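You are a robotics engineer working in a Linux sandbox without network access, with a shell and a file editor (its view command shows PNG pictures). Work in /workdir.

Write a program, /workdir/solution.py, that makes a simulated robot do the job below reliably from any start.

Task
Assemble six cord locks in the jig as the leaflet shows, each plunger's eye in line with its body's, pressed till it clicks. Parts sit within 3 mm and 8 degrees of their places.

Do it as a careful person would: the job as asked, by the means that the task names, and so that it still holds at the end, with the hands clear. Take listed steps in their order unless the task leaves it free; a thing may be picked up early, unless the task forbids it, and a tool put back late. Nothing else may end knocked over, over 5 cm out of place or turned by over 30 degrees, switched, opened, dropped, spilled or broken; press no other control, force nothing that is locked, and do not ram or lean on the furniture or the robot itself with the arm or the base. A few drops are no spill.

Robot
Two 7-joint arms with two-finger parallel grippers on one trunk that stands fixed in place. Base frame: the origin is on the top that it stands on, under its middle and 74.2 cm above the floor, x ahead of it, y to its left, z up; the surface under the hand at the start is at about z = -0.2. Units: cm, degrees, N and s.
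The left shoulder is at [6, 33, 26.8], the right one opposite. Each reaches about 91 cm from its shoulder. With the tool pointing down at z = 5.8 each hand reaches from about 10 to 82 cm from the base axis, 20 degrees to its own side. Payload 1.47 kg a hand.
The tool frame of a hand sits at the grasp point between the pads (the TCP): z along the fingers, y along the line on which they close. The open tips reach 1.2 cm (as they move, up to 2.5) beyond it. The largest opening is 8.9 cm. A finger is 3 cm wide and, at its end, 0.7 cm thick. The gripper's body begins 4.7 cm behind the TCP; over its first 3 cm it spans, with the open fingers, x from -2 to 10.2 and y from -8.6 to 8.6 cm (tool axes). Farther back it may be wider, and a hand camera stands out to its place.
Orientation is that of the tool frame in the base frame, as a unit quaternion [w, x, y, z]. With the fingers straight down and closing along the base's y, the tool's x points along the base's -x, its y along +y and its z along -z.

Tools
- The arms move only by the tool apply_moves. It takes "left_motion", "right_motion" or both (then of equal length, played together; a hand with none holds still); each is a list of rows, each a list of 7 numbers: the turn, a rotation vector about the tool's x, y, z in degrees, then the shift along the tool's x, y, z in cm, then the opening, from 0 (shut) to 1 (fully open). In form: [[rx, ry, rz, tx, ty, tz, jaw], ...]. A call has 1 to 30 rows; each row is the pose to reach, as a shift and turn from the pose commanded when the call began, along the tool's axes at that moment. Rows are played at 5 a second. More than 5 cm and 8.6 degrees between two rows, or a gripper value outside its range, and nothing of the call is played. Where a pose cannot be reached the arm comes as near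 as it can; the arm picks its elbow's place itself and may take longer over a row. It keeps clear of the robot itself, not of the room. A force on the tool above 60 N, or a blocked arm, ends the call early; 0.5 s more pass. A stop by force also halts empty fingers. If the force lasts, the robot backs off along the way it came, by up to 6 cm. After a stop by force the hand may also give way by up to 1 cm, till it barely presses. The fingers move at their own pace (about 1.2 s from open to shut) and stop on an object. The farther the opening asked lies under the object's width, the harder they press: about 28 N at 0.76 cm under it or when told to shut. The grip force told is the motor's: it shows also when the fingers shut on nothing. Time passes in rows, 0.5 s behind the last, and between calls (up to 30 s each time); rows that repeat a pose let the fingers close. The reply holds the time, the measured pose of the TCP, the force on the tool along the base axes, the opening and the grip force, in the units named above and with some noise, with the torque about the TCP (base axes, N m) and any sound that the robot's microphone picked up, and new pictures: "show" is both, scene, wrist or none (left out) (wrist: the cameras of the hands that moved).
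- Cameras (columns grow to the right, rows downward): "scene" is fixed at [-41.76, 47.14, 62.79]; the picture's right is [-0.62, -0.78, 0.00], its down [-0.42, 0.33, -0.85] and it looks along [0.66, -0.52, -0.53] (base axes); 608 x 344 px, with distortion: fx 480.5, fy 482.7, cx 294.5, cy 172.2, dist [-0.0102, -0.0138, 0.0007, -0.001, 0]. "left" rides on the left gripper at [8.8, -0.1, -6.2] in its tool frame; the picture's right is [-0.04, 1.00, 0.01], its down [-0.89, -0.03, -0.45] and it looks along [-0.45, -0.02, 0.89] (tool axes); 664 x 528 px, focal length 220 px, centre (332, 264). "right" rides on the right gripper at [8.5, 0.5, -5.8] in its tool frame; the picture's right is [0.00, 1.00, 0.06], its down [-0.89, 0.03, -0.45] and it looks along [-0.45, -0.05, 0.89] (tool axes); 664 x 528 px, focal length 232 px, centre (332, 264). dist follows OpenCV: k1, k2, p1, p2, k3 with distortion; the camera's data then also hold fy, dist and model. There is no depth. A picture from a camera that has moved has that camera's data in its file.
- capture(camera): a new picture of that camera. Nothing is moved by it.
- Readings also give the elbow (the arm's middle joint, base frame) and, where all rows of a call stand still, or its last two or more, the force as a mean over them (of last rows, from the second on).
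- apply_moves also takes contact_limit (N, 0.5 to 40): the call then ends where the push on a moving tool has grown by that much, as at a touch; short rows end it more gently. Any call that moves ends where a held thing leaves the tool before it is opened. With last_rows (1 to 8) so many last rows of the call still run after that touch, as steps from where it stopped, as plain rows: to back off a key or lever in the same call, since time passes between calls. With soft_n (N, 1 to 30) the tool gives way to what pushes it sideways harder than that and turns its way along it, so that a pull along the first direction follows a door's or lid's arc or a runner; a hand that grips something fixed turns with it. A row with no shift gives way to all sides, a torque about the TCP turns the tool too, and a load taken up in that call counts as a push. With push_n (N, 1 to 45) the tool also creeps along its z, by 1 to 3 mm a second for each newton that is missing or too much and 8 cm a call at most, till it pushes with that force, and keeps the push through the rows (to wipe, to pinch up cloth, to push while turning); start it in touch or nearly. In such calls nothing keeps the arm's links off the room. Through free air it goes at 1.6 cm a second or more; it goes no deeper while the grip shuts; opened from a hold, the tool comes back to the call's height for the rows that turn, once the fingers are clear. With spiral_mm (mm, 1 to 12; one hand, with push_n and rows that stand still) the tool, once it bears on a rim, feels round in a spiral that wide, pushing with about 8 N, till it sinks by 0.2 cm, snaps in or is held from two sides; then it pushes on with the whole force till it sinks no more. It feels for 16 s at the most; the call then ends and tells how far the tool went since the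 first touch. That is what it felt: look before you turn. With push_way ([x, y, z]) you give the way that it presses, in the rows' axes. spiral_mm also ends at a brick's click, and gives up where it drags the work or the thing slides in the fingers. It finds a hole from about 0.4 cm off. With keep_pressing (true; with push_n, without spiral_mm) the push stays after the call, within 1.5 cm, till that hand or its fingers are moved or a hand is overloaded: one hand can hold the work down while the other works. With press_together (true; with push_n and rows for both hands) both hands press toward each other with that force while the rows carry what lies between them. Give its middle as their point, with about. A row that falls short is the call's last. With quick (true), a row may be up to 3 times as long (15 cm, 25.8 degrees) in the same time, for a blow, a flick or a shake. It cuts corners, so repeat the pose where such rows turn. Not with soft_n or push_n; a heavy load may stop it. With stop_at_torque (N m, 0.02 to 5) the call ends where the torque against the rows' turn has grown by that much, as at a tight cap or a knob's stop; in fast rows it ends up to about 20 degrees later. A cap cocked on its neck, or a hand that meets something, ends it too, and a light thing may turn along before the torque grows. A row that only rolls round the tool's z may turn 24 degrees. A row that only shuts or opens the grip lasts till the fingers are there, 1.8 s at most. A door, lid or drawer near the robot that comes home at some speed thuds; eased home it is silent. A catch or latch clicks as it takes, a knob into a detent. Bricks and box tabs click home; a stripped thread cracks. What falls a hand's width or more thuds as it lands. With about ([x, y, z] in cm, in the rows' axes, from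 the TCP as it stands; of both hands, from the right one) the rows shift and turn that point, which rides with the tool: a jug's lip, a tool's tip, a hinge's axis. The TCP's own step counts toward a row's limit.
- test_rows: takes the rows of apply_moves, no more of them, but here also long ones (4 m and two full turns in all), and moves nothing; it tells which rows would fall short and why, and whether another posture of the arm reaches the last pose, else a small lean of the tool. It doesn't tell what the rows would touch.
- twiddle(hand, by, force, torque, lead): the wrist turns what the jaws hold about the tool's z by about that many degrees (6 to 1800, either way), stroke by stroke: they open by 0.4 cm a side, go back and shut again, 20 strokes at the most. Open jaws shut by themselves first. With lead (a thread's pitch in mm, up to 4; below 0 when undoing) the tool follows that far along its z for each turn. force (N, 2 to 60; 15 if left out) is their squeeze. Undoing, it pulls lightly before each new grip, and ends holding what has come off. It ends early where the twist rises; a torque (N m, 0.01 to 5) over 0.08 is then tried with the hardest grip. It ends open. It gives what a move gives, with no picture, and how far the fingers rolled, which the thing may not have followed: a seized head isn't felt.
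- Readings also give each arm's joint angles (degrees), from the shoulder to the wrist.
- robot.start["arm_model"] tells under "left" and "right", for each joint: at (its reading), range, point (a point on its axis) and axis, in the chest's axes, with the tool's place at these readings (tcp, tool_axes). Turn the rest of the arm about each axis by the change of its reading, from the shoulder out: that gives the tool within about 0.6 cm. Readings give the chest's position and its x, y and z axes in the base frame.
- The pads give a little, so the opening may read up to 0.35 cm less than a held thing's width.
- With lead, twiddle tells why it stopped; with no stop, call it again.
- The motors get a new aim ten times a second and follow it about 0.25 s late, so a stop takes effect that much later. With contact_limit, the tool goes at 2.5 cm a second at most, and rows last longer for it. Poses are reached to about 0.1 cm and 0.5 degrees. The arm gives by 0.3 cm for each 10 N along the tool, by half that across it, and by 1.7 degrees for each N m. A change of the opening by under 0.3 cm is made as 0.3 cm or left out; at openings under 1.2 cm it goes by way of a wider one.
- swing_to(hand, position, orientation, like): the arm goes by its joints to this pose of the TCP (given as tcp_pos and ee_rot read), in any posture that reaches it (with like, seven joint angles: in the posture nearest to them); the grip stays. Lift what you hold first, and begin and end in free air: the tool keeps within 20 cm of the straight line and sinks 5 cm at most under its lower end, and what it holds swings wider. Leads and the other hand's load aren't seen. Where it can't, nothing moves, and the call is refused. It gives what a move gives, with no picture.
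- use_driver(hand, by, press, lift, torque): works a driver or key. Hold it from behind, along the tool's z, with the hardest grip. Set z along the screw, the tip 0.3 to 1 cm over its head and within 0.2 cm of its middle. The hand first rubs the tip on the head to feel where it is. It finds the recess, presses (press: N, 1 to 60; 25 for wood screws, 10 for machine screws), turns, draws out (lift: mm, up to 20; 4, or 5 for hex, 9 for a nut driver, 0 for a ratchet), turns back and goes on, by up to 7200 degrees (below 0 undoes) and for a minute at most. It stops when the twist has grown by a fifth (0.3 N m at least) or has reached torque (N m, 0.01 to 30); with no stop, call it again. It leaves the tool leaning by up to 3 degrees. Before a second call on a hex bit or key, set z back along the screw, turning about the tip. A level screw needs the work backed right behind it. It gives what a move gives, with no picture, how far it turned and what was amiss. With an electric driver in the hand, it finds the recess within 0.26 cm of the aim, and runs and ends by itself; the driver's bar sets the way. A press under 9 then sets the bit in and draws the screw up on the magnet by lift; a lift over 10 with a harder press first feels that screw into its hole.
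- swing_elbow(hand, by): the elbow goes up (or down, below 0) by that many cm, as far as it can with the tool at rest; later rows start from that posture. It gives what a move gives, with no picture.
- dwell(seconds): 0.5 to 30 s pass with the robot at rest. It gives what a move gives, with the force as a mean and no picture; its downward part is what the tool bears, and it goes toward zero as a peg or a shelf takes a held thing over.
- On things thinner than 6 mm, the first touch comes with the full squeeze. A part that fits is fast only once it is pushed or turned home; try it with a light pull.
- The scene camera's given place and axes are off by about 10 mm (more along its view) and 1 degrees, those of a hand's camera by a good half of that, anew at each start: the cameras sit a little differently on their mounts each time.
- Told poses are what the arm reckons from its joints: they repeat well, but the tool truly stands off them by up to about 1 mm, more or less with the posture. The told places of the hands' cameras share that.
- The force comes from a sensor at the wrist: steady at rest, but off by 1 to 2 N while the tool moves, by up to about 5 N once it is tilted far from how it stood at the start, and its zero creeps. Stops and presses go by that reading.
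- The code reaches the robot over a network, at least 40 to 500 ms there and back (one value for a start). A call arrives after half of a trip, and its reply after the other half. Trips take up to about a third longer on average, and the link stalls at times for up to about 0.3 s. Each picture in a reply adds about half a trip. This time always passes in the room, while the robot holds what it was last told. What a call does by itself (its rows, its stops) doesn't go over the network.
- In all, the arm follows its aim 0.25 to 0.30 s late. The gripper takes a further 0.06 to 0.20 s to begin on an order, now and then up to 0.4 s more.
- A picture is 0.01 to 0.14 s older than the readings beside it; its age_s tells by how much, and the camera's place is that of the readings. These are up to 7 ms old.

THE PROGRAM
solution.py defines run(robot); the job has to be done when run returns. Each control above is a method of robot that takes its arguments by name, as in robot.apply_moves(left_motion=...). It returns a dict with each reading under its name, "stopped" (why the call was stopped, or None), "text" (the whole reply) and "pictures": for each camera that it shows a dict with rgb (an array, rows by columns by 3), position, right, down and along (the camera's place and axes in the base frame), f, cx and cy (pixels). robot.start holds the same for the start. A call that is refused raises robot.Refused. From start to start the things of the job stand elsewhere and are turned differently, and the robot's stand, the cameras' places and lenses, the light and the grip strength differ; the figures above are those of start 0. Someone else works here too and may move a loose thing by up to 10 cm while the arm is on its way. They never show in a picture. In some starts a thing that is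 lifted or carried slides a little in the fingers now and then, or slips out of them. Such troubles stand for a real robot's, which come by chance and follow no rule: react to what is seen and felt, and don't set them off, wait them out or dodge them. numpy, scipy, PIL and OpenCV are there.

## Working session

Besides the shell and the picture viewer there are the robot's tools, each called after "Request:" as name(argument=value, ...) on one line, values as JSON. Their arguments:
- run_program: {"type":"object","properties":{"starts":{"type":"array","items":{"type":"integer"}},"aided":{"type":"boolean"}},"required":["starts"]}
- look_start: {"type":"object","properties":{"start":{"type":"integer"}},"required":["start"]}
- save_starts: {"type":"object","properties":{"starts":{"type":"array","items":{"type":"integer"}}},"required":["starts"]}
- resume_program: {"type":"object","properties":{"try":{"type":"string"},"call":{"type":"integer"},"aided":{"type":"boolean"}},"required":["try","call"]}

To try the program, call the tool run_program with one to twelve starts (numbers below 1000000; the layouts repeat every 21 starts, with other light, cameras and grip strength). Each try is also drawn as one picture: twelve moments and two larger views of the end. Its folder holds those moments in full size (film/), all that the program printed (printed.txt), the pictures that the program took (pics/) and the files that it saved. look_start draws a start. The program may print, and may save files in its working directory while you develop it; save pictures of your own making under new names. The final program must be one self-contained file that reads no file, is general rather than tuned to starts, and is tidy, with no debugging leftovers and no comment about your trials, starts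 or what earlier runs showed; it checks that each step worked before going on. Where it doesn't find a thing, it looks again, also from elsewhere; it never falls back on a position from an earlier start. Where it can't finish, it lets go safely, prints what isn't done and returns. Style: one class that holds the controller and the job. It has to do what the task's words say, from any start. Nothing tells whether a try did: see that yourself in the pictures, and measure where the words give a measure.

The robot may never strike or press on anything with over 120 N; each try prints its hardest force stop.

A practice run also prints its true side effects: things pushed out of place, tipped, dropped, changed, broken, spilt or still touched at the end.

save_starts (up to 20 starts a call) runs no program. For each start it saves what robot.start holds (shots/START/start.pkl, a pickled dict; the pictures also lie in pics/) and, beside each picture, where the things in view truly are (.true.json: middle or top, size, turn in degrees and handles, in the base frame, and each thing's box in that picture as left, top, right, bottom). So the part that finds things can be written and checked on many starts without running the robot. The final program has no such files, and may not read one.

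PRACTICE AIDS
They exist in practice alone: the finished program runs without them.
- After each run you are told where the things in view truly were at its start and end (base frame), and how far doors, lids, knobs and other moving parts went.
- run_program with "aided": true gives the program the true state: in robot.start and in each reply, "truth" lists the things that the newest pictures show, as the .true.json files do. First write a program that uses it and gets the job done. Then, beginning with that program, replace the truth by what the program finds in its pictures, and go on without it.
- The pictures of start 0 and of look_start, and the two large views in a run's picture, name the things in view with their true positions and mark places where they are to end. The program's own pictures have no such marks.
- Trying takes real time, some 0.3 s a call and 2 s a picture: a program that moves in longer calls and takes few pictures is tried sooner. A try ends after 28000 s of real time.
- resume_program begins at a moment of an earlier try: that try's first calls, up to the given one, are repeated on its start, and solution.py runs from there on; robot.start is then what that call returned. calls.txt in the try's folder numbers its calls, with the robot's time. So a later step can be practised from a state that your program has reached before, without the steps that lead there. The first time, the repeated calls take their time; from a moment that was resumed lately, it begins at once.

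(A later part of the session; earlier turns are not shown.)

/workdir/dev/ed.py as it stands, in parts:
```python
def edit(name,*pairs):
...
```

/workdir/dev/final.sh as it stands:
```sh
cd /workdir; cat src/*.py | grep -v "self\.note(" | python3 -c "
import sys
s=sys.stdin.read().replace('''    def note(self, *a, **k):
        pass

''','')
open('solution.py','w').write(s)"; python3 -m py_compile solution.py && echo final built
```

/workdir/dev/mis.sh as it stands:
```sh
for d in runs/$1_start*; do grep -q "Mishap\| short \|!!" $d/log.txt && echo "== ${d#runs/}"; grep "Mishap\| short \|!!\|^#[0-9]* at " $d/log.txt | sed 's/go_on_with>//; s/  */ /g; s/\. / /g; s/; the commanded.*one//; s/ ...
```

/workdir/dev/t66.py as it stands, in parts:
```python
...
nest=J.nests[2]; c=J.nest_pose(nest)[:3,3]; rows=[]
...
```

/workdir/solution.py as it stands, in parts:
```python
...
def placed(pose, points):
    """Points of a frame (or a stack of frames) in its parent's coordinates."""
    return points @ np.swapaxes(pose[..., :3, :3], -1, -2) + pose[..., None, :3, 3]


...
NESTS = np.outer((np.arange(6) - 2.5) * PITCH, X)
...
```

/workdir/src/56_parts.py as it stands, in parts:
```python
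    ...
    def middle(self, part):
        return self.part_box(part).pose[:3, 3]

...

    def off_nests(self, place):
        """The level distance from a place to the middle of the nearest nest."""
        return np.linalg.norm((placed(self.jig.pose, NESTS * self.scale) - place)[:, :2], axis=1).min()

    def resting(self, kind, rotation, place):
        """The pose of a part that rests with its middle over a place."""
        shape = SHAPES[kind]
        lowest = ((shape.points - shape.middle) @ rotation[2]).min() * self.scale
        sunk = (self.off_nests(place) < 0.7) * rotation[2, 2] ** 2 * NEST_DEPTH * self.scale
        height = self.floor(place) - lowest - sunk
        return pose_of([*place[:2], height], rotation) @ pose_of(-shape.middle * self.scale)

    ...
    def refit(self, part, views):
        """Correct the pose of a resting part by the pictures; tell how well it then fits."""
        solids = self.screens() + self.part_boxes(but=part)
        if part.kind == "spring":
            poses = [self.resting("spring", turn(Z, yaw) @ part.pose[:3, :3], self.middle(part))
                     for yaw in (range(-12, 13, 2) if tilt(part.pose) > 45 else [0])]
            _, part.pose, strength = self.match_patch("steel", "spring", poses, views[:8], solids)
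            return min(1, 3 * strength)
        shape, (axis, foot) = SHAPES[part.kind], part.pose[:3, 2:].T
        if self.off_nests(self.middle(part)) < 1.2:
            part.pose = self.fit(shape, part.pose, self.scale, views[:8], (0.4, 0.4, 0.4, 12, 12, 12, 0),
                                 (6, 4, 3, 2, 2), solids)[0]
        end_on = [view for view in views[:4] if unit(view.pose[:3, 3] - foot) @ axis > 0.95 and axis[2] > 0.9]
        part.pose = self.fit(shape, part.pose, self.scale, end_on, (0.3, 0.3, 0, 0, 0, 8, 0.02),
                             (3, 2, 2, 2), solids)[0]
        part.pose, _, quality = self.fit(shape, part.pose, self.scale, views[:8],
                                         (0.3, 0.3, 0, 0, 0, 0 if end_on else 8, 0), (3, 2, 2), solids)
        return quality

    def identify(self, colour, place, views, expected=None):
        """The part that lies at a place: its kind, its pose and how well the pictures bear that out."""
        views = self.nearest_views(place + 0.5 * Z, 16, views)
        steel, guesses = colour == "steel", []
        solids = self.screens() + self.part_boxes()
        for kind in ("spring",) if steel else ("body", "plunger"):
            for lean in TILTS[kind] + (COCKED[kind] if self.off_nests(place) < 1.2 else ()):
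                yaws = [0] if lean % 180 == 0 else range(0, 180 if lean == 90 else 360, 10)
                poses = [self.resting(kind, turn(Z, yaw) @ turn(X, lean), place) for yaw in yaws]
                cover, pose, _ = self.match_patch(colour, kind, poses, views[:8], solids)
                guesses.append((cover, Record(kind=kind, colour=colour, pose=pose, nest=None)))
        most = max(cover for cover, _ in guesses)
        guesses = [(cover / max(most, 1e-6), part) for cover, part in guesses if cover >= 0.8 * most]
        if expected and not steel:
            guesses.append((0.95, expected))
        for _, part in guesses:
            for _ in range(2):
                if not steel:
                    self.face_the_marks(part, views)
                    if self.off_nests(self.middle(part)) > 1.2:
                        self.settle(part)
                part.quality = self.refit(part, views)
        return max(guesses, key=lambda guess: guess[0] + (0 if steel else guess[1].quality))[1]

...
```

```bash
cd /workdir && sh dev/final.sh && for s in 48944 25212 15754 30030; do echo == $s; grep "INJECTED\|Mishap\|inspect\|exam\|!!\|Trace" runs/051_start$s/log.txt | sed 's/jigyaw [-0-9.]*//; s/ spot=1.0//' | cut -c1-140; done
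```

```text
final built
== 48944
#100 258s inspect blue body [ 34.3 -38.7   1.1] err [ 0.05 -0.04 -0.05] tilt 0/0 dyaw 0.1  quality=0.44
INJECTED cocked body 1 40
#117 293s exam blue body [30.3 -9.3  1.8] err [-0.56  0.28 -0.43] tilt 2/42 dyaw 53.8  quality=0.16
Mishap: the body is not seen in nest 1
#135 328s inspect blue body [30.9 -9.6  2.2] err [-0.03  0.02 -0.05] tilt 43/42 dyaw 1.2  quality=0.59
#154 374s inspect blue body [ 16.6 -14.2   0.7] err [ 0.05 -0.02 -0.01] tilt 90/90 dyaw -0.1  quality=0.47
#171 414s inspect blue body [ 16.8 -14.9   1.1] err [-0.01 -0.02 -0.05] tilt 0/0 dyaw 0.9  quality=0.51
#189 447s exam blue body [30.4 -9.3  1.8] err [-0.02 -0.01 -0.03] tilt 0/0 dyaw -0.3  quality=0.65
#195 458s inspect red body [ 48.1 -18.1   1.1] err [ 0.03 -0.03 -0.05] tilt 0/0 dyaw 0.2  quality=0.43
#218 507s exam red body [ 31.4 -13.    1.7] err [ 0.06 -0.03 -0.05] tilt 1/0 dyaw -1.3  quality=0.58
#224 517s inspect yellow body [ 22.9 -20.5   1.1] err [-0.04 -0.07 -0.05] tilt 0/0 dyaw 0.2  quality=0.47
#246 567s exam yellow body [ 32.3 -16.7   1.8] err [ 0.05  0.03 -0.04] tilt 1/0 dyaw -0.2  quality=0.64
#255 591s inspect yellow body [ 29.  -50.4   1.1] err [-0.02 -0.07 -0.05] tilt 0/0 dyaw -0.1  quality=0.44
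#276 634s exam yellow body [ 33.2 -20.4   1.7] err [ 0.03  0.01 -0.08] tilt 1/0 dyaw 1.3  quality=0.63
#282 646s inspect blue body [ 38.1 -38.8   1.1] err [ 0.04 -0.04 -0.05] tilt 0/0 dyaw 0.6  quality=0.54
INJECTED cocked body 5 28
#299 678s exam blue body [ 34.2 -24.1   1.8] err [-0.54 -0.09 -0.42] tilt 0/39 dyaw -8.2  quality=0.16
Mishap: the body is not seen in nest 5
#317 714s inspect blue body [ 34.7 -24.    2.1] err [-0.01  0.04 -0.07] tilt 38/39 dyaw 0.1  quality=0.66
#324 !! apply_moves stopped in row 19 (right hand): the held thing left the tool; the commanded pose is now the measured one None
Mishap: the part slipped out of the fingers
#342 766s inspect blue body [ 28.4 -39.8   0.7] err [-0.04  0.01 -0.01] tilt 90/90 dyaw -0.2  quality=0.37
#359 801s inspect blue body [ 28.3 -49.1   0.7] err [-0.01  0.02 -0.  ] tilt 90/90 dyaw 0.5  quality=0.37
#381 850s inspect blue body [ 28.5 -48.8   1.1] err [-0.04 -0.01 -0.05] tilt 0/0 dyaw 0.7  quality=0.5
#399 886s exam blue body [ 34.2 -24.1   1.8] err [ 0.01 -0.07 -0.05] tilt 1/0 dyaw 0.5  quality=0.57
#405 897s inspect red body [ 41.2 -54.3   1.1] err [ 0.   -0.04 -0.05] tilt 0/0 dyaw 0.1  quality=0.53
#426 936s exam red body [ 35.1 -27.8   1.7] err [-0.05 -0.01 -0.08] tilt 1/0 dyaw -1.7  quality=0.59
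== 25212
#97 270s inspect blue plunger [25.2  7.6  0.6] err [-0.03 -0.07 -0.  ] tilt 1/0 dyaw 0.4  quality=0.75
#117 320s inspect blue body [14.8 -1.9  0.3] err [ 0.   -0.04  0.03] tilt 0/0 dyaw -0.5  quality=0.63
#139 367s exam blue body [25.2  7.5  0.9] err [0.08 0.06 0.05] tilt 2/0 dyaw 0.1  quality=0.55
#146 386s inspect red body [ 5.5 -9.3  0.3] err [-0.02  0.01  0.03] tilt 0/0 dyaw 0.5  quality=0.65
#164 426s exam red body [24.4  3.7  0.9] err [ 0.01 -0.03  0.04] tilt 1/0 dyaw 0.9  quality=0.62
#170 441s inspect yellow body [ 20.8 -38.3   0.3] err [-0.07  0.04  0.03] tilt 0/0 dyaw 0.6  quality=0.59
#188 482s exam yellow body [23.6 -0.   0.9] err [-0.03 -0.05  0.03] tilt 0/0 dyaw 0.2  quality=0.68
#194 494s inspect yellow body [34.9 -9.2  0.3] err [-0.03  0.02  0.03] tilt 0/0 dyaw -0.5  quality=0.46
INJECTED cocked body 4 28
#211 533s exam yellow body [22.8 -3.8  0.9] err [ 0.52  0.23 -0.52] tilt 1/33 dyaw -69.1  quality=0.24
Mishap: the body is not seen in nest 4
#229 574s inspect yellow body [22.3 -4.   1.4] err [ 0.04  0.01 -0.03] tilt 35/33 dyaw 0.4  quality=0.65
#247 625s inspect yellow body [27.9 20.6 -0.2] err [ 0.2   0.42 -0.12] tilt 90/90 dyaw 0.3  quality=0.27 spot=0.0
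Mishap: the body is not where it was
#247 at go_on_with>fit_part>inspect
#268 689s inspect yellow body [27.7 20.2 -0.1] err [ 0.03 -0.03 -0.03] tilt 90/90 dyaw 0.5  quality=0.59
#287 734s inspect yellow body [13.6 15.3  0.3] err [ 0.02 -0.01  0.03] tilt 0/0 dyaw 0.9  quality=0.58
#307 782s exam yellow body [22.8 -3.8  0.9] err [-0.01  0.03  0.03] tilt 0/0 dyaw -0.4  quality=0.67
#313 800s inspect blue body [ 36.2 -33.7   0.3] err [-0.01  0.02  0.03] tilt 0/0 dyaw 0.1  quality=0.58
INJECTED cocked body 5 40
#332 850s exam blue body [22.  -7.6  0.9] err [ 0.55  0.24 -0.4 ] tilt 1/38 dyaw -50.0  quality=0.2
Mishap: the body is not seen in nest 5
#350 893s inspect blue body [21.5 -7.8  1.4] err [ 0.03 -0.    0.07] tilt 39/38 dyaw -0.4  quality=0.58
#371 952s inspect blue body [27.6 20.5 -0.1] err [ 0.03 -0.01 -0.03] tilt 90/90 dyaw 0.4  quality=0.53 spot=0.0
#389 1004s inspect blue body [13.4 15.4  0.3] err [-0.05 -0.03  0.03] tilt 0/0 dyaw -0.2  quality=0.6
#412 1056s exam blue body [22.  -7.5  0.9] err [-0.02 -0.02  0.03] tilt 0/0 dyaw 1.3  quality=0.63
#418 1068s inspect red body [ 22.5 -26.8   0.3] err [-0.03 -0.03  0.03] tilt 0/0 dyaw 0.1  quality=0.62
#440 1120s exam red body [ 21.2 -11.3   0.9] err [0.01 0.01 0.03] tilt 1/0 dyaw -0.5  quality=0.66
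== 15754
#102 285s inspect blue body [ 17.4 -50.7   0.7] err [ 0.02 -0.03 -0.09] tilt 0/0 dyaw 0.1  quality=0.66
#132 352s exam blue body [ 28.4 -18.2   1.3] err [ 0.04  0.07 -0.02] tilt 1/0 dyaw -0.0  quality=0.67
#139 369s inspect red body [ 48.1 -48.8   0.7] err [ 0.05 -0.04 -0.09] tilt 0/0 dyaw 0.2  quality=0.53
INJECTED cocked body 2 28
#156 407s exam red body [ 28.9 -21.7   1.3] err [-0.35  0.32 -0.44] tilt 2/32 dyaw 66.4  quality=0.26
Mishap: the body is not seen in nest 2
#207 558s inspect red body [ 29.4 -22.    1.7] err [ 0.07  0.02 -0.02] tilt 32/32 dyaw 0.8  quality=0.69
#224 605s inspect red body [ 16.8 -56.2   0.7] err [ 0.   -0.06 -0.09] tilt 0/0 dyaw -0.8  quality=0.66
#250 672s exam red body [ 29.  -21.7   1.3] err [ 0.05  0.05 -0.02] tilt 0/0 dyaw -0.1  quality=0.7
#256 686s inspect yellow body [ 16.7 -31.5   0.7] err [ 0.01  0.04 -0.09] tilt 0/0 dyaw 0.9  quality=0.55
Mishap: the body is not where it was
#287 781s inspect yellow body [ 19.3 -38.8   0.7] err [-0.02  0.02 -0.09] tilt 0/0 dyaw 1.0  quality=0.53
INJECTED cocked body 3 40
#304 823s exam yellow body [ 29.5 -25.4   1.3] err [ 0.61 -0.07 -0.39] tilt 1/46 dyaw -59.9  quality=0.21
Mishap: the body is not seen in nest 3
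#322 870s inspect yellow body [ 29.  -25.3   1.7] err [ 0.06  0.05 -0.05] tilt 45/46 dyaw -9.4  quality=0.66
#339 922s inspect yellow body [ 15.4 -56.2   0.2] err [ 0.05 -0.02 -0.1 ] tilt 90/90 dyaw -0.3  quality=0.63
#356 967s inspect yellow body [ 16.  -56.4   0.2] err [-0.02 -0.02 -0.1 ] tilt 90/90 dyaw 0.2  quality=0.59
#375 1021s inspect yellow body [ 16.4 -56.5   0.7] err [-0.    0.03 -0.09] tilt 0/0 dyaw 0.3  quality=0.6
#396 1069s exam yellow body [ 29.4 -25.4   1.3] err [-0.05  0.04 -0.02] tilt 1/0 dyaw -0.2  quality=0.67
#403 1087s inspect yellow body [ 25.9 -53.6   0.7] err [-0.04 -0.03 -0.09] tilt 0/0 dyaw 0.3  quality=0.53
#421 1129s exam yellow body [ 30.  -28.9   1.3] err [ 0.02  0.   -0.02] tilt 1/0 dyaw 0.6  quality=0.72
#427 1143s inspect blue body [ 45.1 -56.8   0.7] err [-0.01 -0.03 -0.09] tilt 0/0 dyaw 0.2  quality=0.63
#446 1188s exam blue body [ 30.6 -32.4   1.3] err [-0.02 -0.03 -0.02] tilt 1/0 dyaw 0.1  quality=0.66
#452 1200s inspect red body [ 38.1 -47.6   0.7] err [-0.02 -0.03 -0.09] tilt 0/0 dyaw 3.2  quality=0.64
#473 1242s exam red body [ 31.1 -36.    1.3] err [ 0.06  0.02 -0.01] tilt 0/0 dyaw -0.9  quality=0.68
== 30030
#94 233s inspect blue body [ 44.3 -16.5   1. ] err [ 0.01  0.04 -0.07] tilt 0/0 dyaw -0.5  quality=0.72
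Mishap: the body is not where it was
#112 267s inspect blue body [ 39.8 -13.8   1. ] err [-0.03 -0.01 -0.07] tilt 0/0 dyaw -0.2  quality=0.69
#133 308s exam blue body [23.5 21.3  1.6] err [ 0.05 -0.    0.01] tilt 1/0 dyaw 0.0  quality=0.68
#141 333s inspect red body [ 26.2 -21.5   1. ] err [ 0.04 -0.06 -0.07] tilt 0/0 dyaw 0.5  quality=0.66
#161 381s exam red body [23.8 17.6  1.6] err [ 0.02 -0.01  0.02] tilt 1/0 dyaw 1.1  quality=0.56
#170 403s inspect yellow body [2.6 9.6 1. ] err [-0.03  0.03 -0.07] tilt 0/0 dyaw -0.6  quality=0.64
INJECTED cocked body 3 28
#187 440s exam yellow body [24.2 13.8  1.7] err [ 0.57 -0.37 -0.33] tilt 1/59 dyaw -13.9  quality=0.25
Mishap: the body is not seen in nest 3
#205 481s inspect yellow body [23.6 14.2  2. ] err [-0.    0.04 -0.03] tilt 58/59 dyaw -26.9  quality=0.68
#222 522s inspect yellow body [ 9.6 15.6  0.5] err [-0.05  0.03 -0.1 ] tilt 90/90 dyaw -0.0  quality=0.48 spot=0.0
#240 575s inspect yellow body [10.4 15.4  0.6] err [-0.02 -0.04 -0.02] tilt 90/90 dyaw 0.1  quality=0.66
#260 626s inspect yellow body [ 21.  -19.6   1. ] err [ 0.04 -0.02 -0.07] tilt 0/0 dyaw 0.3  quality=0.68
#281 668s exam yellow body [24.  13.9  1.6] err [ 0.05 -0.02  0.02] tilt 0/0 dyaw 0.4  quality=0.71
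#288 685s inspect yellow body [ 8.3 -6.9  1. ] err [-0.01 -0.03 -0.07] tilt 0/0 dyaw 0.0  quality=0.65
INJECTED cocked body 4 40
#306 726s exam yellow body [24.5 10.   1.7] err [ 0.57 -0.16 -0.26] tilt 3/42 dyaw -45.3  quality=0.25
Mishap: the body is not seen in nest 4
#325 782s inspect yellow body [23.8 10.2  2. ] err [-0.06  0.03  0.01] tilt 42/42 dyaw 0.6  quality=0.73
#346 832s inspect yellow body [ 9.9 15.3  0.5] err [-0.09 -0.01 -0.  ] tilt 90/90 dyaw 0.0  quality=0.7
#365 878s inspect yellow body [ 21.  -19.3   1. ] err [ 0.06 -0.02 -0.07] tilt 0/0 dyaw -0.6  quality=0.62
#387 924s exam yellow body [24.4 10.2  1.6] err [-0.02  0.01  0.03] tilt 1/0 dyaw -1.4  quality=0.73
#397 958s inspect blue body [ 34.3 -27.5   1. ] err [ 0.02  0.02 -0.07] tilt 0/0 dyaw 0.1  quality=0.73
#417 1004s exam blue body [24.7  6.4  1.6] err [ 0.04 -0.06  0.03] tilt 0/0 dyaw 0.9  quality=0.69
#423 1016s inspect red body [16.  11.2  1. ] err [-0.04 -0.05 -0.07] tilt 0/0 dyaw 1.0  quality=0.61
#441 1051s exam red body [25.1  2.7  1.6] err [ 0.05 -0.06  0.02] tilt 1/0 dyaw -0.7  quality=0.65
#455 1074s exam red body [25.1  2.7  1.6] err [-0.05 -0.    0.01] tilt 1/0 dyaw 0.7  quality=0.65
```

```bash
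cd /workdir && python3 - <<'EOF'
exec(open('dev/ed.py').read())
edit('56_parts.py',
('''    def off_nests(self, place):
        """The level distance from a place to the middle of the nearest nest."""
        return np.linalg.norm((placed(self.jig.pose, NESTS * self.scale) - place)[:, :2], axis=1).min()
''','''    def over_nest(self, place, within=1.2):
        """Whether a place lies over a nest, where a part can sink in and rest at any angle."""
        return np.linalg.norm((placed(self.jig.pose, NESTS * self.scale) - place)[:, :2], axis=1).min() < within
'''),
('(self.off_nests(place) < 0.7) *','self.over_nest(place, 0.7) *'),
('self.off_nests(self.middle(part)) < 1.2','self.over_nest(self.middle(part))'),
('self.off_nests(self.middle(part)) > 1.2','not self.over_nest(self.middle(part))'),
('self.off_nests(place) < 1.2','self.over_nest(place)'))
EOF
sh dev/final.sh && cp solution.py dev/final_v4.py && diff dev/final_v3.py solution.py; awk 'length>120' solution.py | wc -l; grep -n -i "off_nests\|note(\|truth\|pickle\|open(\|imread\|np.load" solution.py; python3 dev/t66.py | grep -v plan | cut -c1-120; python3 -c "
print([21*(2500+50*i)+l for i,l in enumerate((14,12,4,17,0,1,2,3,5,6,7,8,9,10,11,13,15,16,18,19,20))])"
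```

```text
final built
226a227,229
> # Further such angles, for a part that is caught askew in the mouth of a nest.
> COCKED = {"body": (20, 40, 60), "spring": (), "plunger": (25, 50, 110, 135, 160)}
> 
1276a1280,1283
>     def over_nest(self, place, within=1.2):
>         """Whether a place lies over a nest, where a part can sink in and rest at any angle."""
>         return np.linalg.norm((placed(self.jig.pose, NESTS * self.scale) - place)[:, :2], axis=1).min() < within
> 
1281,1282c1288,1289
<         in_nest = np.linalg.norm((placed(self.jig.pose, NESTS * self.scale) - place)[:, :2], axis=1).min() < 0.7
<         height = self.floor(place) - lowest - (in_nest and abs(rotation[2, 2]) > 0.9) * NEST_DEPTH * self.scale
---
>         sunk = self.over_nest(place, 0.7) * rotation[2, 2] ** 2 * NEST_DEPTH * self.scale
>         height = self.floor(place) - lowest - sunk
1360a1368,1370
>         if self.over_nest(self.middle(part)):
>             part.pose = self.fit(shape, part.pose, self.scale, views[:8], (0.4, 0.4, 0.4, 12, 12, 12, 0),
>                                  (6, 4, 3, 2, 2), solids)[0]
1374,1375c1384,1385
<             for lean in TILTS[kind]:
<                 yaws = [0] if lean % 180 == 0 else range(0, 360 if kind == "plunger" else 180, 10)
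---
>             for lean in TILTS[kind] + (COCKED[kind] if self.over_nest(place) else ()):
>                 yaws = [0] if lean % 180 == 0 else range(0, 180 if lean == 90 else 360, 10)
1387c1397,1398
<                     self.settle(part)
---
>                     if not self.over_nest(self.middle(part)):
>                         self.settle(part)
1483c1494
<         if lying:
---
>         if abs(axis[2]) < 0.3:
1666c1677
<             if short - past < 0.45 * depth:
---
>             if short < min(0.3, past + 0.45 * depth):
0
[201, 204, 206] spot [ 0.01 -0.25  1.5 ] 1.07 body q 0.63 tilt 32 mid [ 0.39 -0.26  1.77] axis [ 0.45 -0.29  0.84] 2.4 s
[211, 217, 219, 228, 230] spot [ 0.3  -0.18  1.5 ] 1.06 body q 0.56 tilt 32 mid [ 0.39 -0.23  1.78] axis [ 0.45 -0.29  0
[234, 237, 239, 243, 245] spot [ 0.45 -0.14  1.5 ] 1.06 body q 0.71 tilt 31 mid [ 0.4  -0.26  1.81] axis [ 0.45 -0.27  0
[327, 331, 333, 337, 339] spot [0.41 0.   1.5 ] 1.23 body q 0.62 tilt 68 mid [ 0.52 -0.16  1.65] axis [ 0.85 -0.36  0.38
[418, 420, 422, 424] spot [ 0.6 -0.1  1.5] 1.29 body q 0.56 tilt 64 mid [ 0.56 -0.17  1.58] axis [ 0.85 -0.28  0.44] 3.2
[447, 449, 451] spot [ 0.45 -0.14  1.5 ] 1.26 body q 0.55 tilt 62 mid [ 0.56 -0.2   1.6 ] axis [ 0.85 -0.26  0.47] 2.5 s
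[459, 461, 463, 465] spot [ 0.45 -0.14  1.5 ] 1.41 body q 0.59 tilt 60 mid [ 0.57 -0.2   1.67] axis [ 0.83 -0.25  0.5 ] 
[469, 471, 473] spot [ 0.6 -0.1  1.5] 1.21 body q 0.61 tilt 60 mid [ 0.57 -0.19  1.67] axis [ 0.82 -0.26  0.51] 1.9 s
[52514, 53562, 54604, 55667, 56700, 57751, 58802, 59853, 60905, 61956, 63007, 64058, 65109, 66160, 67211, 68263, 69315, 70366, 71418, 72469, 73520]
```

Request:
run_program(starts=[52514,53562,54604,55667,56700,57751,58802,59853,60905,61956,63007])

```text
start 52514: the program ran to its end; ended at 1451 s after 721 calls; force stops 0; side effects: none; picture: runs/052_start52514/film.png
truly, at the start (base frame, cm): cord lock body middle [38.1, -38.8, 1.2], turned -1.0 degrees; small spring middle [43.7, -43.2, 0.6], turned -177.0 degrees; cord lock body middle [48.1, -18.1, 1.2], turned 129.0 degrees; small spring middle [27.1, -21.8, 0.6], turned 74.0 degrees; cord lock body middle [29.0, -50.3, 1.2], turned 104.0 degrees; small spring middle [51.1, -24.2, 0.6], turned -92.0 degrees; cord lock body middle [22.9, -20.4, 1.2], turned 127.0 degrees; small spring middle [45.8, -9.0, 0.6], turned -25.0 degrees; cord lock body middle [34.2, -38.7, 1.2], turned 2.0 degrees; small spring middle [43.3, -46.8, 0.6], turned 141.0 degrees; cord lock body middle [41.2, -54.3, 1.2], turned -31.0 degrees; small spring middle [22.8, -34.7, 0.6], turned 0.0 degrees; loose plunger middle [27.8, -25.1, 0.6], turned -36.0 degrees; loose plunger middle [29.5, 0.5, 0.6], turned -22.0 degrees; loose plunger middle [47.5, 3.0, 0.6], turned -51.0 degrees; loose plunger middle [42.1, -3.2, 0.6], turned 140.0 degrees
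truly, at the end (base frame, cm): cord lock body middle [34.2, -24.1, 1.8], turned 104.0 degrees; cord lock body middle [31.4, -13.1, 1.8], turned -76.0 degrees; cord lock body middle [33.3, -20.4, 1.8], turned -75.0 degrees; cord lock body middle [32.3, -16.7, 1.8], turned 104.0 degrees; cord lock body middle [30.4, -9.3, 1.8], turned 104.0 degrees; cord lock body middle [35.2, -27.8, 1.8], turned 105.0 degrees; loose plunger middle [30.4, -9.3, 3.1], turned 104.0 degrees; loose plunger middle [31.4, -13.1, 3.1], turned 104.0 degrees; loose plunger middle [32.3, -16.7, 3.1], turned 104.0 degrees; loose plunger middle [33.3, -20.4, 3.1], turned -75.0 degrees; loose plunger middle [34.2, -24.1, 3.1], turned -77.0 degrees; loose plunger middle [35.2, -27.8, 3.1], turned -75.0 degrees
Done: the blue cord lock in nest 1.
Done: the red cord lock in nest 2.
Done: the yellow cord lock in nest 3.
Done: the yellow cord lock in nest 4.
Done: the blue cord lock in nest 5.
Done: the red cord lock in nest 6.

start 53562: the program ran to its end; ended at 1829 s after 813 calls; force stops 0; side effects: none; picture: runs/052_start53562/film.png
truly, at the start (base frame, cm): cord lock body middle [14.8, -1.9, 0.3], turned -102.0 degrees; small spring middle [25.5, -8.5, -0.3], turned -170.0 degrees; cord lock body middle [5.5, -9.3, 0.3], turned 14.0 degrees; cord lock body middle [34.9, -9.2, 0.3], turned -177.0 degrees; cord lock body middle [20.9, -38.3, 0.3], turned 154.0 degrees; cord lock body middle [36.2, -33.7, 0.3], turned -63.0 degrees; cord lock body middle [22.5, -26.8, 0.3], turned -35.0 degrees; loose plunger middle [17.1, -15.4, -0.3], turned 84.0 degrees; loose plunger middle [34.7, -21.6, -0.3], turned 167.0 degrees; loose plunger middle [24.1, -13.7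, -0.3], turned 123.0 degrees; loose plunger middle [33.9, 26.0, -0.3], turned -30.0 degrees; loose plunger middle [25.2, 7.7, 0.6], turned -27.0 degrees; loose plunger middle [40.6, 1.5, -0.3], turned -88.0 degrees; leaflet middle [54.1, -8.6, 12.4], turned -107.0 degrees; plunger rack middle [34.1, 3.9, 1.2], turned -102.0 degrees; stock box middle [64.6, 19.4, 2.0], turned -111.0 degrees
truly, at the end (base frame, cm): cord lock body middle [22.7, -3.8, 0.9], turned 78.0 degrees; cord lock body middle [22.0, -7.5, 0.9], turned -102.0 degrees; cord lock body middle [21.2, -11.3, 0.9], turned -102.0 degrees; loose plunger middle [22.0, -7.5, 2.2], turned -100.0 degrees; loose plunger middle [21.2, -11.3, 2.2], turned -102.0 degrees; loose plunger middle [22.7, -3.8, 2.2], turned -102.0 degrees; loose plunger middle [23.5, -0.1, 2.2], turned -102.0 degrees; loose plunger middle [25.1, 7.4, 2.2], turned -102.0 degrees; loose plunger middle [24.3, 3.7, 2.2], turned -102.0 degrees
Mishap: the plunger is not where it was
Mishap: the body is not where it was
Done: the blue cord lock in nest 1.
Done: the red cord lock in nest 2.
Done: the yellow cord lock in nest 3.
Done: the yellow cord lock in nest 4.
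Done: the blue cord lock in nest 5.
Done: the red cord lock in nest 6.

start 54604: the program ran to its end; ended at 1566 s after 754 calls; force stops 0; side effects: none; picture: runs/052_start54604/film.png
truly, at the start (base frame, cm): cord lock body middle [17.4, -50.7, 0.8], turned -41.0 degrees; small spring middle [24.7, -31.1, 0.2], turned -77.0 degrees; cord lock body middle [38.1, -47.6, 0.8], turned -109.0 degrees; small spring middle [47.8, -31.0, 0.2], turned -163.0 degrees; cord lock body middle [16.7, -31.5, 0.8], turned 54.0 degrees; cord lock body middle [25.9, -53.6, 0.8], turned -5.0 degrees; small spring middle [27.0, -49.8, 0.2], turned 120.0 degrees; cord lock body middle [45.1, -56.8, 0.8], turned -118.0 degrees; small spring middle [35.7, -34.5, 0.2], turned 150.0 degrees; cord lock body middle [48.0, -48.8, 0.8], turned -125.0 degrees; small spring middle [38.0, -58.9, 0.2], turned 125.0 degrees; loose plunger middle [35.5, -1.5, 0.2], turned -32.0 degrees; loose plunger middle [16.2, -26.6, 0.2], turned 29.0 degrees; loose plunger middle [24.3, -16.7, 0.2], turned -107.0 degrees; loose plunger middle [44.7, -11.9, 0.2], turned 79.0 degrees; loose plunger middle [22.6, -50.6, 0.2], turned -160.0 degrees
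truly, at the end (base frame, cm): cord lock body middle [28.4, -18.2, 1.3], turned 100.0 degrees; cord lock body middle [31.1, -36.0, 1.3], turned 99.0 degrees; cord lock body middle [29.5, -25.3, 1.3], turned 98.0 degrees; cord lock body middle [30.0, -28.9, 1.3], turned 99.0 degrees; cord lock body middle [30.6, -32.4, 1.3], turned 98.0 degrees; cord lock body middle [28.9, -21.8, 1.3], turned -82.0 degrees; loose plunger middle [30.6, -32.4, 2.6], turned -81.0 degrees; loose plunger middle [31.1, -36.0, 2.6], turned -81.0 degrees; loose plunger middle [30.0, -28.9, 2.6], turned -83.0 degrees; loose plunger middle [29.5, -25.3, 2.6], turned -81.0 degrees; loose plunger middle [28.4, -18.2, 2.6], turned -78.0 degrees; loose plunger middle [28.9, -21.8, 2.6], turned -82.0 degrees
Mishap: the body is not where it was
Mishap: the spring is not where it was
Done: the blue cord lock in nest 1.
Done: the red cord lock in nest 2.
Done: the yellow cord lock in nest 3.
Done: the yellow cord lock in nest 4.
Done: the blue cord lock in nest 5.
Done: the red cord lock in nest 6.

start 55667: the program ran to its end; ended at 228 s after 95 calls; force stops 0; side effects: none; picture: runs/052_start55667/film.png
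truly, at the start (base frame, cm): cord lock body middle [14.8, -18.8, 1.2], turned -139.0 degrees; small spring middle [45.6, 8.5, 0.5], turned 101.0 degrees; cord lock body middle [38.2, -28.0, 1.2], turned 121.0 degrees; small spring middle [36.3, -17.1, 0.5], turned 80.0 degrees; cord lock body middle [42.9, -0.8, 1.2], turned 127.0 degrees; small spring middle [39.9, -14.9, 0.5], turned 39.0 degrees; cord lock body middle [26.6, -21.7, 1.2], turned 121.0 degrees; small spring middle [18.0, -14.3, 0.5], turned -93.0 degrees; cord lock body middle [9.7, -11.3, 1.2], turned -125.0 degrees; small spring middle [31.5, -2.1, 0.5], turned -101.0 degrees; cord lock body middle [0.8, -17.2, 1.2], turned 54.0 degrees; small spring middle [33.7, -30.1, 0.5], turned -28.0 degrees; loose plunger middle [49.1, 1.7, 0.6], turned 2.0 degrees; loose plunger middle [19.2, -30.1, 0.6], turned -77.0 degrees; loose plunger middle [19.3, -0.1, 0.6], turned -78.0 degrees; loose plunger middle [19.3, -23.8, 0.6], turned -62.0 degrees
truly, at the end (base frame, cm): cord lock body middle [14.8, -18.8, 1.2], turned -139.0 degrees; small spring middle [45.6, 8.5, 0.5], turned 101.0 degrees; cord lock body middle [38.2, -28.0, 1.2], turned 121.0 degrees; small spring middle [36.3, -17.1, 0.5], turned 80.0 degrees; cord lock body middle [42.9, -0.8, 1.2], turned 127.0 degrees; small spring middle [39.9, -14.9, 0.5], turned 39.0 degrees; cord lock body middle [26.6, -21.7, 1.2], turned 121.0 degrees; small spring middle [18.0, -14.3, 0.5], turned -93.0 degrees; cord lock body middle [9.7, -11.3, 1.2], turned -125.0 degrees; small spring middle [31.5, -2.1, 0.5], turned -101.0 degrees; cord lock body middle [0.8, -17.2, 1.2], turned 54.0 degrees; loose plunger middle [49.1, 1.7, 0.6], turned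 2.0 degrees; loose plunger middle [19.3, -0.1, 0.6], turned -78.0 degrees; loose plunger middle [19.3, -23.8, 0.6], turned -62.0 degrees; loose plunger middle [18.7, -5.9, 0.6], turned -46.0 degrees; loose plunger middle [22.3, -4.3, 0.6], turned -11.0 degrees
Mishap: the leaflet could not be read
Not done: no cord lock has been assembled.

start 56700: the program ran to its end; ended at 1887 s after 829 calls; force stops 0; side effects: none; picture: runs/052_start56700/film.png
truly, at the start (base frame, cm): cord lock body middle [34.3, -27.5, 1.1], turned -164.0 degrees; small spring middle [26.9, 27.7, 0.4], turned 83.0 degrees; cord lock body middle [16.0, 11.2, 1.1], turned 127.0 degrees; cord lock body middle [8.3, -6.9, 1.1], turned -130.0 degrees; cord lock body middle [2.6, 9.6, 1.1], turned 50.0 degrees; cord lock body middle [44.3, -16.5, 1.1], turned 9.0 degrees; small spring middle [41.4, 13.8, 0.4], turned -4.0 degrees; cord lock body middle [26.2, -21.4, 1.1], turned 176.0 degrees; loose plunger middle [28.5, -2.8, 0.4], turned 164.0 degrees; loose plunger middle [18.2, 30.7, 0.4], turned 150.0 degrees; loose plunger middle [11.6, 5.8, 0.4], turned 107.0 degrees; loose plunger middle [33.3, 8.3, 0.4], turned 128.0 degrees; loose plunger middle [25.2, 37.0, 0.4], turned 139.0 degrees; loose plunger middle [19.5, -12.4, 0.4], turned 97.0 degrees; leaflet middle [56.1, 7.2, 14.1], turned -83.0 degrees; plunger rack middle [34.2, 20.9, 0.5], turned -105.0 degrees
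truly, at the end (base frame, cm): cord lock body middle [24.1, 13.9, 1.6], turned -85.0 degrees; cord lock body middle [24.4, 10.2, 1.6], turned -85.0 degrees; cord lock body middle [23.5, 21.3, 1.6], turned 95.0 degrees; cord lock body middle [23.8, 17.6, 1.6], turned 95.0 degrees; loose plunger middle [23.5, 21.3, 2.9], turned 96.0 degrees; loose plunger middle [25.1, 2.7, 2.9], turned -85.0 degrees; loose plunger middle [24.1, 13.9, 2.9], turned 95.0 degrees; loose plunger middle [24.4, 10.2, 2.9], turned -85.0 degrees; loose plunger middle [24.7, 6.4, 2.9], turned -85.0 degrees; loose plunger middle [23.8, 17.6, 2.9], turned 94.0 degrees
Mishap: the part slipped out of the fingers
Mishap: the fingers did not get down to the plunger
Done: the blue cord lock in nest 1.
Done: the red cord lock in nest 2.
Done: the yellow cord lock in nest 3.
Done: the yellow cord lock in nest 4.
Done: the blue cord lock in nest 5.
Done: the red cord lock in nest 6.

start 57751: the program ran to its end; ended at 1438 s after 720 calls; force stops 0; side effects: none; picture: runs/052_start57751/film.png
truly, at the start (base frame, cm): cord lock body middle [31.5, -35.1, 0.7], turned -123.0 degrees; small spring middle [25.0, -7.2, 0.0], turned 92.0 degrees; cord lock body middle [30.7, -15.4, 0.7], turned 104.0 degrees; small spring middle [17.4, -30.3, 0.0], turned -14.0 degrees; cord lock body middle [49.0, -17.9, 0.7], turned 61.0 degrees; small spring middle [20.0, 1.5, 0.0], turned -144.0 degrees; cord lock body middle [50.7, -27.4, 0.7], turned -145.0 degrees; small spring middle [32.4, 4.2, 0.0], turned -171.0 degrees; cord lock body middle [23.4, 9.1, 0.7], turned -89.0 degrees; small spring middle [34.4, -5.0, 0.0], turned 135.0 degrees; cord lock body middle [13.9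, -1.1, 0.7], turned -178.0 degrees; loose plunger middle [46.4, 7.9, 0.0], turned -100.0 degrees; loose plunger middle [25.8, 19.6, 0.0], turned 168.0 degrees; loose plunger middle [19.5, -6.7, 0.1], turned 112.0 degrees; loose plunger middle [39.2, 24.7, 0.0], turned 134.0 degrees; loose plunger middle [27.8, 29.4, 0.0], turned -98.0 degrees
truly, at the end (base frame, cm): cord lock body middle [27.5, 11.1, 1.3], turned -82.0 degrees; cord lock body middle [30.3, -8.1, 1.3], turned 98.0 degrees; cord lock body middle [28.6, 3.4, 1.3], turned 98.0 degrees; cord lock body middle [29.1, -0.4, 1.3], turned -82.0 degrees; cord lock body middle [29.8, -4.3, 1.3], turned 98.0 degrees; cord lock body middle [28.1, 7.3, 1.3], turned 98.0 degrees; loose plunger middle [27.5, 11.1, 2.6], turned 95.0 degrees; loose plunger middle [28.1, 7.3, 2.6], turned -82.0 degrees; loose plunger middle [28.6, 3.4, 2.6], turned -82.0 degrees; loose plunger middle [29.1, -0.4, 2.6], turned 98.0 degrees; loose plunger middle [29.8, -4.3, 2.6], turned 99.0 degrees; loose plunger middle [30.3, -8.1, 2.6], turned -80.0 degrees
Mishap: the body is not where it was
Done: the blue cord lock in nest 1.
Done: the red cord lock in nest 2.
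Done: the yellow cord lock in nest 3.
Done: the yellow cord lock in nest 4.
Done: the blue cord lock in nest 5.
Done: the red cord lock in nest 6.

start 58802: the program ran to its end; ended at 1691 s after 803 calls; force stops 0; side effects: none; picture: runs/052_start58802/film.png
truly, at the start (base frame, cm): cord lock body middle [49.7, -27.7, 0.5], turned 19.0 degrees; small spring middle [31.8, -27.5, -0.1], turned -163.0 degrees; cord lock body middle [21.2, -34.0, 0.5], turned -141.0 degrees; small spring middle [30.1, 23.3, -0.1], turned 115.0 degrees; cord lock body middle [9.4, -8.3, 0.5], turned -12.0 degrees; small spring middle [41.2, -38.0, -0.1], turned -84.0 degrees; cord lock body middle [15.3, -3.5, 0.5], turned -167.0 degrees; small spring middle [46.4, -36.8, -0.1], turned 36.0 degrees; cord lock body middle [36.9, -29.1, 0.5], turned -73.0 degrees; cord lock body middle [10.9, -13.1, 0.5], turned -164.0 degrees; small spring middle [50.6, -18.2, -0.1], turned 175.0 degrees; loose plunger middle [45.4, -0.2, -0.1], turned 77.0 degrees; loose plunger middle [22.5, -8.5, -0.1], turned 166.0 degrees; loose plunger middle [33.9, 23.5, -0.1], turned -141.0 degrees; loose plunger middle [28.3, 17.0, -0.1], turned 92.0 degrees; loose plunger middle [37.3, -16.3, -0.1], turned -178.0 degrees
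truly, at the end (base frame, cm): cord lock body middle [30.8, -4.9, 1.1], turned 98.0 degrees; cord lock body middle [31.2, -8.6, 1.1], turned 98.0 degrees; cord lock body middle [30.3, -1.3, 1.1], turned -82.0 degrees; cord lock body middle [29.7, 2.4, 1.1], turned 98.0 degrees; cord lock body middle [28.7, 9.7, 1.1], turned 98.0 degrees; cord lock body middle [29.2, 6.0, 1.1], turned 98.0 degrees; loose plunger middle [30.8, -4.9, 2.3], turned 98.0 degrees; loose plunger middle [29.2, 6.0, 2.3], turned -84.0 degrees; loose plunger middle [30.3, -1.3, 2.3], turned 99.0 degrees; loose plunger middle [29.7, 2.4, 2.3], turned -81.0 degrees; loose plunger middle [28.7, 9.7, 2.3], turned 98.0 degrees; loose plunger middle [31.2, -8.6, 2.3], turned -82.0 degrees
Mishap: the part slipped out of the fingers
Mishap: the part slipped out of the fingers
Done: the blue cord lock in nest 1.
Done: the red cord lock in nest 2.
Done: the yellow cord lock in nest 3.
Done: the yellow cord lock in nest 4.
Done: the blue cord lock in nest 5.
Done: the red cord lock in nest 6.

start 59853: the program ran to its end; ended at 1620 s after 686 calls; force stops 0; side effects: none; picture: runs/052_start59853/film.png
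truly, at the start (base frame, cm): cord lock body middle [30.6, -16.2, 0.8], turned 165.0 degrees; small spring middle [42.5, -1.1, 0.2], turned -139.0 degrees; cord lock body middle [31.0, -12.8, 0.8], turned 82.0 degrees; small spring middle [20.3, -15.5, 0.2], turned -71.0 degrees; cord lock body middle [31.8, -27.3, 0.8], turned -127.0 degrees; small spring middle [45.0, -15.0, 0.2], turned -5.0 degrees; cord lock body middle [25.8, -27.6, 0.8], turned 175.0 degrees; small spring middle [19.1, 2.3, 0.2], turned -162.0 degrees; cord lock body middle [14.1, 11.4, 0.8], turned 137.0 degrees; small spring middle [20.1, -21.6, 0.2], turned 7.0 degrees; cord lock body middle [25.4, -9.3, 0.8], turned -40.0 degrees; small spring middle [32.5, -32.2, 0.2], turned 45.0 degrees; loose plunger middle [43.4, 24.5, 0.2], turned -34.0 degrees; loose plunger middle [17.9, 10.4, 0.2], turned 67.0 degrees; loose plunger middle [23.7, 1.5, 0.2], turned -96.0 degrees; loose plunger middle [16.3, -2.4, 0.2], turned 68.0 degrees
truly, at the end (base frame, cm): cord lock body middle [27.6, 1.1, 1.4], turned 93.0 degrees; cord lock body middle [27.8, -2.7, 1.4], turned -87.0 degrees; cord lock body middle [27.2, 8.4, 1.4], turned 93.0 degrees; cord lock body middle [27.4, 4.7, 1.4], turned -87.0 degrees; cord lock body middle [26.9, 15.8, 1.4], turned -87.0 degrees; cord lock body middle [27.1, 12.1, 1.4], turned 93.0 degrees; loose plunger middle [27.6, 1.1, 2.6], turned -86.0 degrees; loose plunger middle [27.1, 12.1, 2.6], turned 93.0 degrees; loose plunger middle [27.4, 4.7, 2.6], turned -88.0 degrees; loose plunger middle [27.2, 8.4, 2.6], turned 92.0 degrees; loose plunger middle [26.9, 15.8, 2.6], turned 94.0 degrees; loose plunger middle [27.8, -2.7, 2.6], turned -87.0 degrees
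Done: the blue cord lock in nest 1.
Done: the red cord lock in nest 2.
Done: the yellow cord lock in nest 3.
Done: the yellow cord lock in nest 4.
Done: the blue cord lock in nest 5.
Done: the red cord lock in nest 6.

start 60905: the program ran to its end; ended at 1396 s after 705 calls; force stops 0; side effects: none; picture: runs/052_start60905/film.png
truly, at the start (base frame, cm): cord lock body middle [32.5, -30.9, 1.1], turned 142.0 degrees; small spring middle [24.6, -17.9, 0.4], turned 171.0 degrees; cord lock body middle [16.1, -28.8, 1.1], turned 101.0 degrees; cord lock body middle [32.4, -23.2, 1.1], turned -92.0 degrees; cord lock body middle [5.8, -7.9, 1.1], turned -60.0 degrees; small spring middle [31.3, -20.0, 0.4], turned 141.0 degrees; cord lock body middle [44.7, -32.3, 1.1], turned 82.0 degrees; cord lock body middle [32.7, -5.1, 1.1], turned -150.0 degrees; small spring middle [33.2, -11.6, 0.4], turned 77.0 degrees; loose plunger middle [32.1, 17.8, 0.4], turned -68.0 degrees; loose plunger middle [34.5, 25.1, 0.4], turned 84.0 degrees; loose plunger middle [19.1, 1.5, 0.4], turned 39.0 degrees; loose plunger middle [44.4, -18.6, 0.4], turned -180.0 degrees; loose plunger middle [20.9, -7.0, 0.4], turned 25.0 degrees; loose plunger middle [46.1, -8.7, 0.4], turned -104.0 degrees; return spring middle [38.8, -60.6, 0.0], turned -136.0 degrees
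truly, at the end (base frame, cm): cord lock body middle [27.6, 6.6, 1.7], turned 92.0 degrees; small spring middle [27.7, -1.2, 1.3], turned 146.0 degrees; cord lock body middle [27.9, -5.1, 1.7], turned -89.0 degrees; cord lock body middle [27.8, -1.2, 1.7], turned -88.0 degrees; cord lock body middle [28.0, -9.0, 1.7], turned -89.0 degrees; small spring middle [27.9, -5.1, 1.3], turned 171.0 degrees; cord lock body middle [27.7, 2.7, 1.7], turned -89.0 degrees; loose plunger middle [28.0, -9.0, 3.0], turned -91.0 degrees; loose plunger middle [27.7, 2.7, 3.0], turned -87.0 degrees; loose plunger middle [27.8, -1.2, 3.0], turned 92.0 degrees; loose plunger middle [27.6, 6.6, 3.0], turned -88.0 degrees
Mishap: the body is not where it was
Done: the yellow cord lock in nest 1.
Done: the blue cord lock in nest 2.
Done: the red cord lock in nest 3.
Done: the red cord lock in nest 4.
Done: the yellow cord lock in nest 5.
Done: the blue cord lock in nest 6.

start 61956: the program ran to its end; ended at 1661 s after 689 calls; force stops 0; side effects: none; picture: runs/052_start61956/film.png
truly, at the start (base frame, cm): cord lock body middle [36.4, -12.9, 0.5], turned 140.0 degrees; small spring middle [26.0, -7.1, -0.2], turned 56.0 degrees; cord lock body middle [6.4, -15.6, 0.5], turned -157.0 degrees; small spring middle [17.9, -29.9, -0.2], turned -96.0 degrees; cord lock body middle [36.2, -4.6, 0.5], turned 118.0 degrees; small spring middle [30.8, -22.8, -0.2], turned 92.0 degrees; cord lock body middle [12.2, 8.4, 0.5], turned 111.0 degrees; small spring middle [23.8, 3.8, -0.2], turned -86.0 degrees; cord lock body middle [29.2, -25.6, 0.5], turned 160.0 degrees; small spring middle [30.3, 10.2, -0.2], turned 41.0 degrees; cord lock body middle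 [32.1, -28.3, 0.5], turned -10.0 degrees; loose plunger middle [26.5, 35.0, -0.1], turned -46.0 degrees; loose plunger middle [35.9, 6.1, -0.1], turned -150.0 degrees; loose plunger middle [30.8, 25.5, -0.1], turned -120.0 degrees; loose plunger middle [18.6, 21.9, -0.1], turned -157.0 degrees; loose plunger middle [9.6, -9.7, -0.1], turned 28.0 degrees
truly, at the end (base frame, cm): cord lock body middle [16.1, 16.6, 1.1], turned 104.0 degrees; cord lock body middle [16.9, 12.8, 1.1], turned -78.0 degrees; cord lock body middle [18.6, 5.0, 1.1], turned -78.0 degrees; cord lock body middle [17.7, 8.9, 1.1], turned 102.0 degrees; cord lock body middle [19.5, 1.2, 1.1], turned 102.0 degrees; cord lock body middle [20.3, -2.7, 1.1], turned -78.0 degrees; loose plunger middle [19.5, 1.2, 2.5], turned -79.0 degrees; loose plunger middle [20.3, -2.7, 2.5], turned -78.0 degrees; loose plunger middle [18.6, 5.0, 2.5], turned -77.0 degrees; loose plunger middle [17.7, 8.9, 2.5], turned 102.0 degrees; loose plunger middle [16.1, 16.6, 2.5], turned -78.0 degrees; loose plunger middle [16.9, 12.8, 2.5], turned -78.0 degrees
Done: the blue cord lock in nest 1.
Done: the red cord lock in nest 2.
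Done: the yellow cord lock in nest 3.
Done: the yellow cord lock in nest 4.
Done: the blue cord lock in nest 5.
Done: the red cord lock in nest 6.

start 63007: the program ran to its end; ended at 1516 s after 731 calls; force stops 0; side effects: none; picture: runs/052_start63007/film.png
truly, at the start (base frame, cm): cord lock body middle [19.5, 1.2, 0.6], turned -173.0 degrees; small spring middle [44.4, -20.3, 0.0], turned -23.0 degrees; cord lock body middle [22.8, -14.2, 0.6], turned -139.0 degrees; small spring middle [26.4, -29.4, 0.0], turned 100.0 degrees; small spring middle [32.2, -21.6, 0.0], turned 51.0 degrees; cord lock body middle [42.3, -17.0, 0.6], turned -133.0 degrees; small spring middle [30.7, 3.7, 0.0], turned -32.0 degrees; small spring middle [40.0, -28.7, 0.0], turned 157.0 degrees; cord lock body middle [44.1, -3.3, 0.6], turned 93.0 degrees; small spring middle [31.1, -16.3, 0.0], turned -131.0 degrees; loose plunger middle [32.0, -5.1, 0.0], turned -96.0 degrees; loose plunger middle [19.5, 15.6, 0.0], turned 73.0 degrees; loose plunger middle [42.2, 2.9, 0.0], turned -67.0 degrees; loose plunger middle [28.9, 6.8, 0.0], turned 164.0 degrees; loose plunger middle [15.4, 19.3, 0.0], turned -121.0 degrees; loose plunger middle [40.6, 20.1, 0.0], turned 48.0 degrees
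truly, at the end (base frame, cm): cord lock body middle [25.6, 8.7, 1.2], turned -85.0 degrees; cord lock body middle [27.3, -9.4, 1.2], turned -85.0 degrees; cord lock body middle [26.6, -2.2, 1.2], turned -85.0 degrees; cord lock body middle [26.3, 1.5, 1.2], turned -85.0 degrees; cord lock body middle [27.0, -5.8, 1.2], turned 95.0 degrees; cord lock body middle [26.0, 5.0, 1.2], turned 95.0 degrees; loose plunger middle [25.6, 8.7, 2.4], turned -84.0 degrees; loose plunger middle [26.0, 5.0, 2.4], turned -86.0 degrees; loose plunger middle [26.3, 1.5, 2.4], turned -88.0 degrees; loose plunger middle [26.6, -2.2, 2.4], turned -85.0 degrees; loose plunger middle [27.0, -5.8, 2.4], turned -84.0 degrees; loose plunger middle [27.3, -9.4, 2.4], turned 95.0 degrees
Done: the blue cord lock in nest 1.
Done: the red cord lock in nest 2.
Done: the yellow cord lock in nest 3.
Done: the yellow cord lock in nest 4.
Done: the blue cord lock in nest 5.
Done: the red cord lock in nest 6.
```

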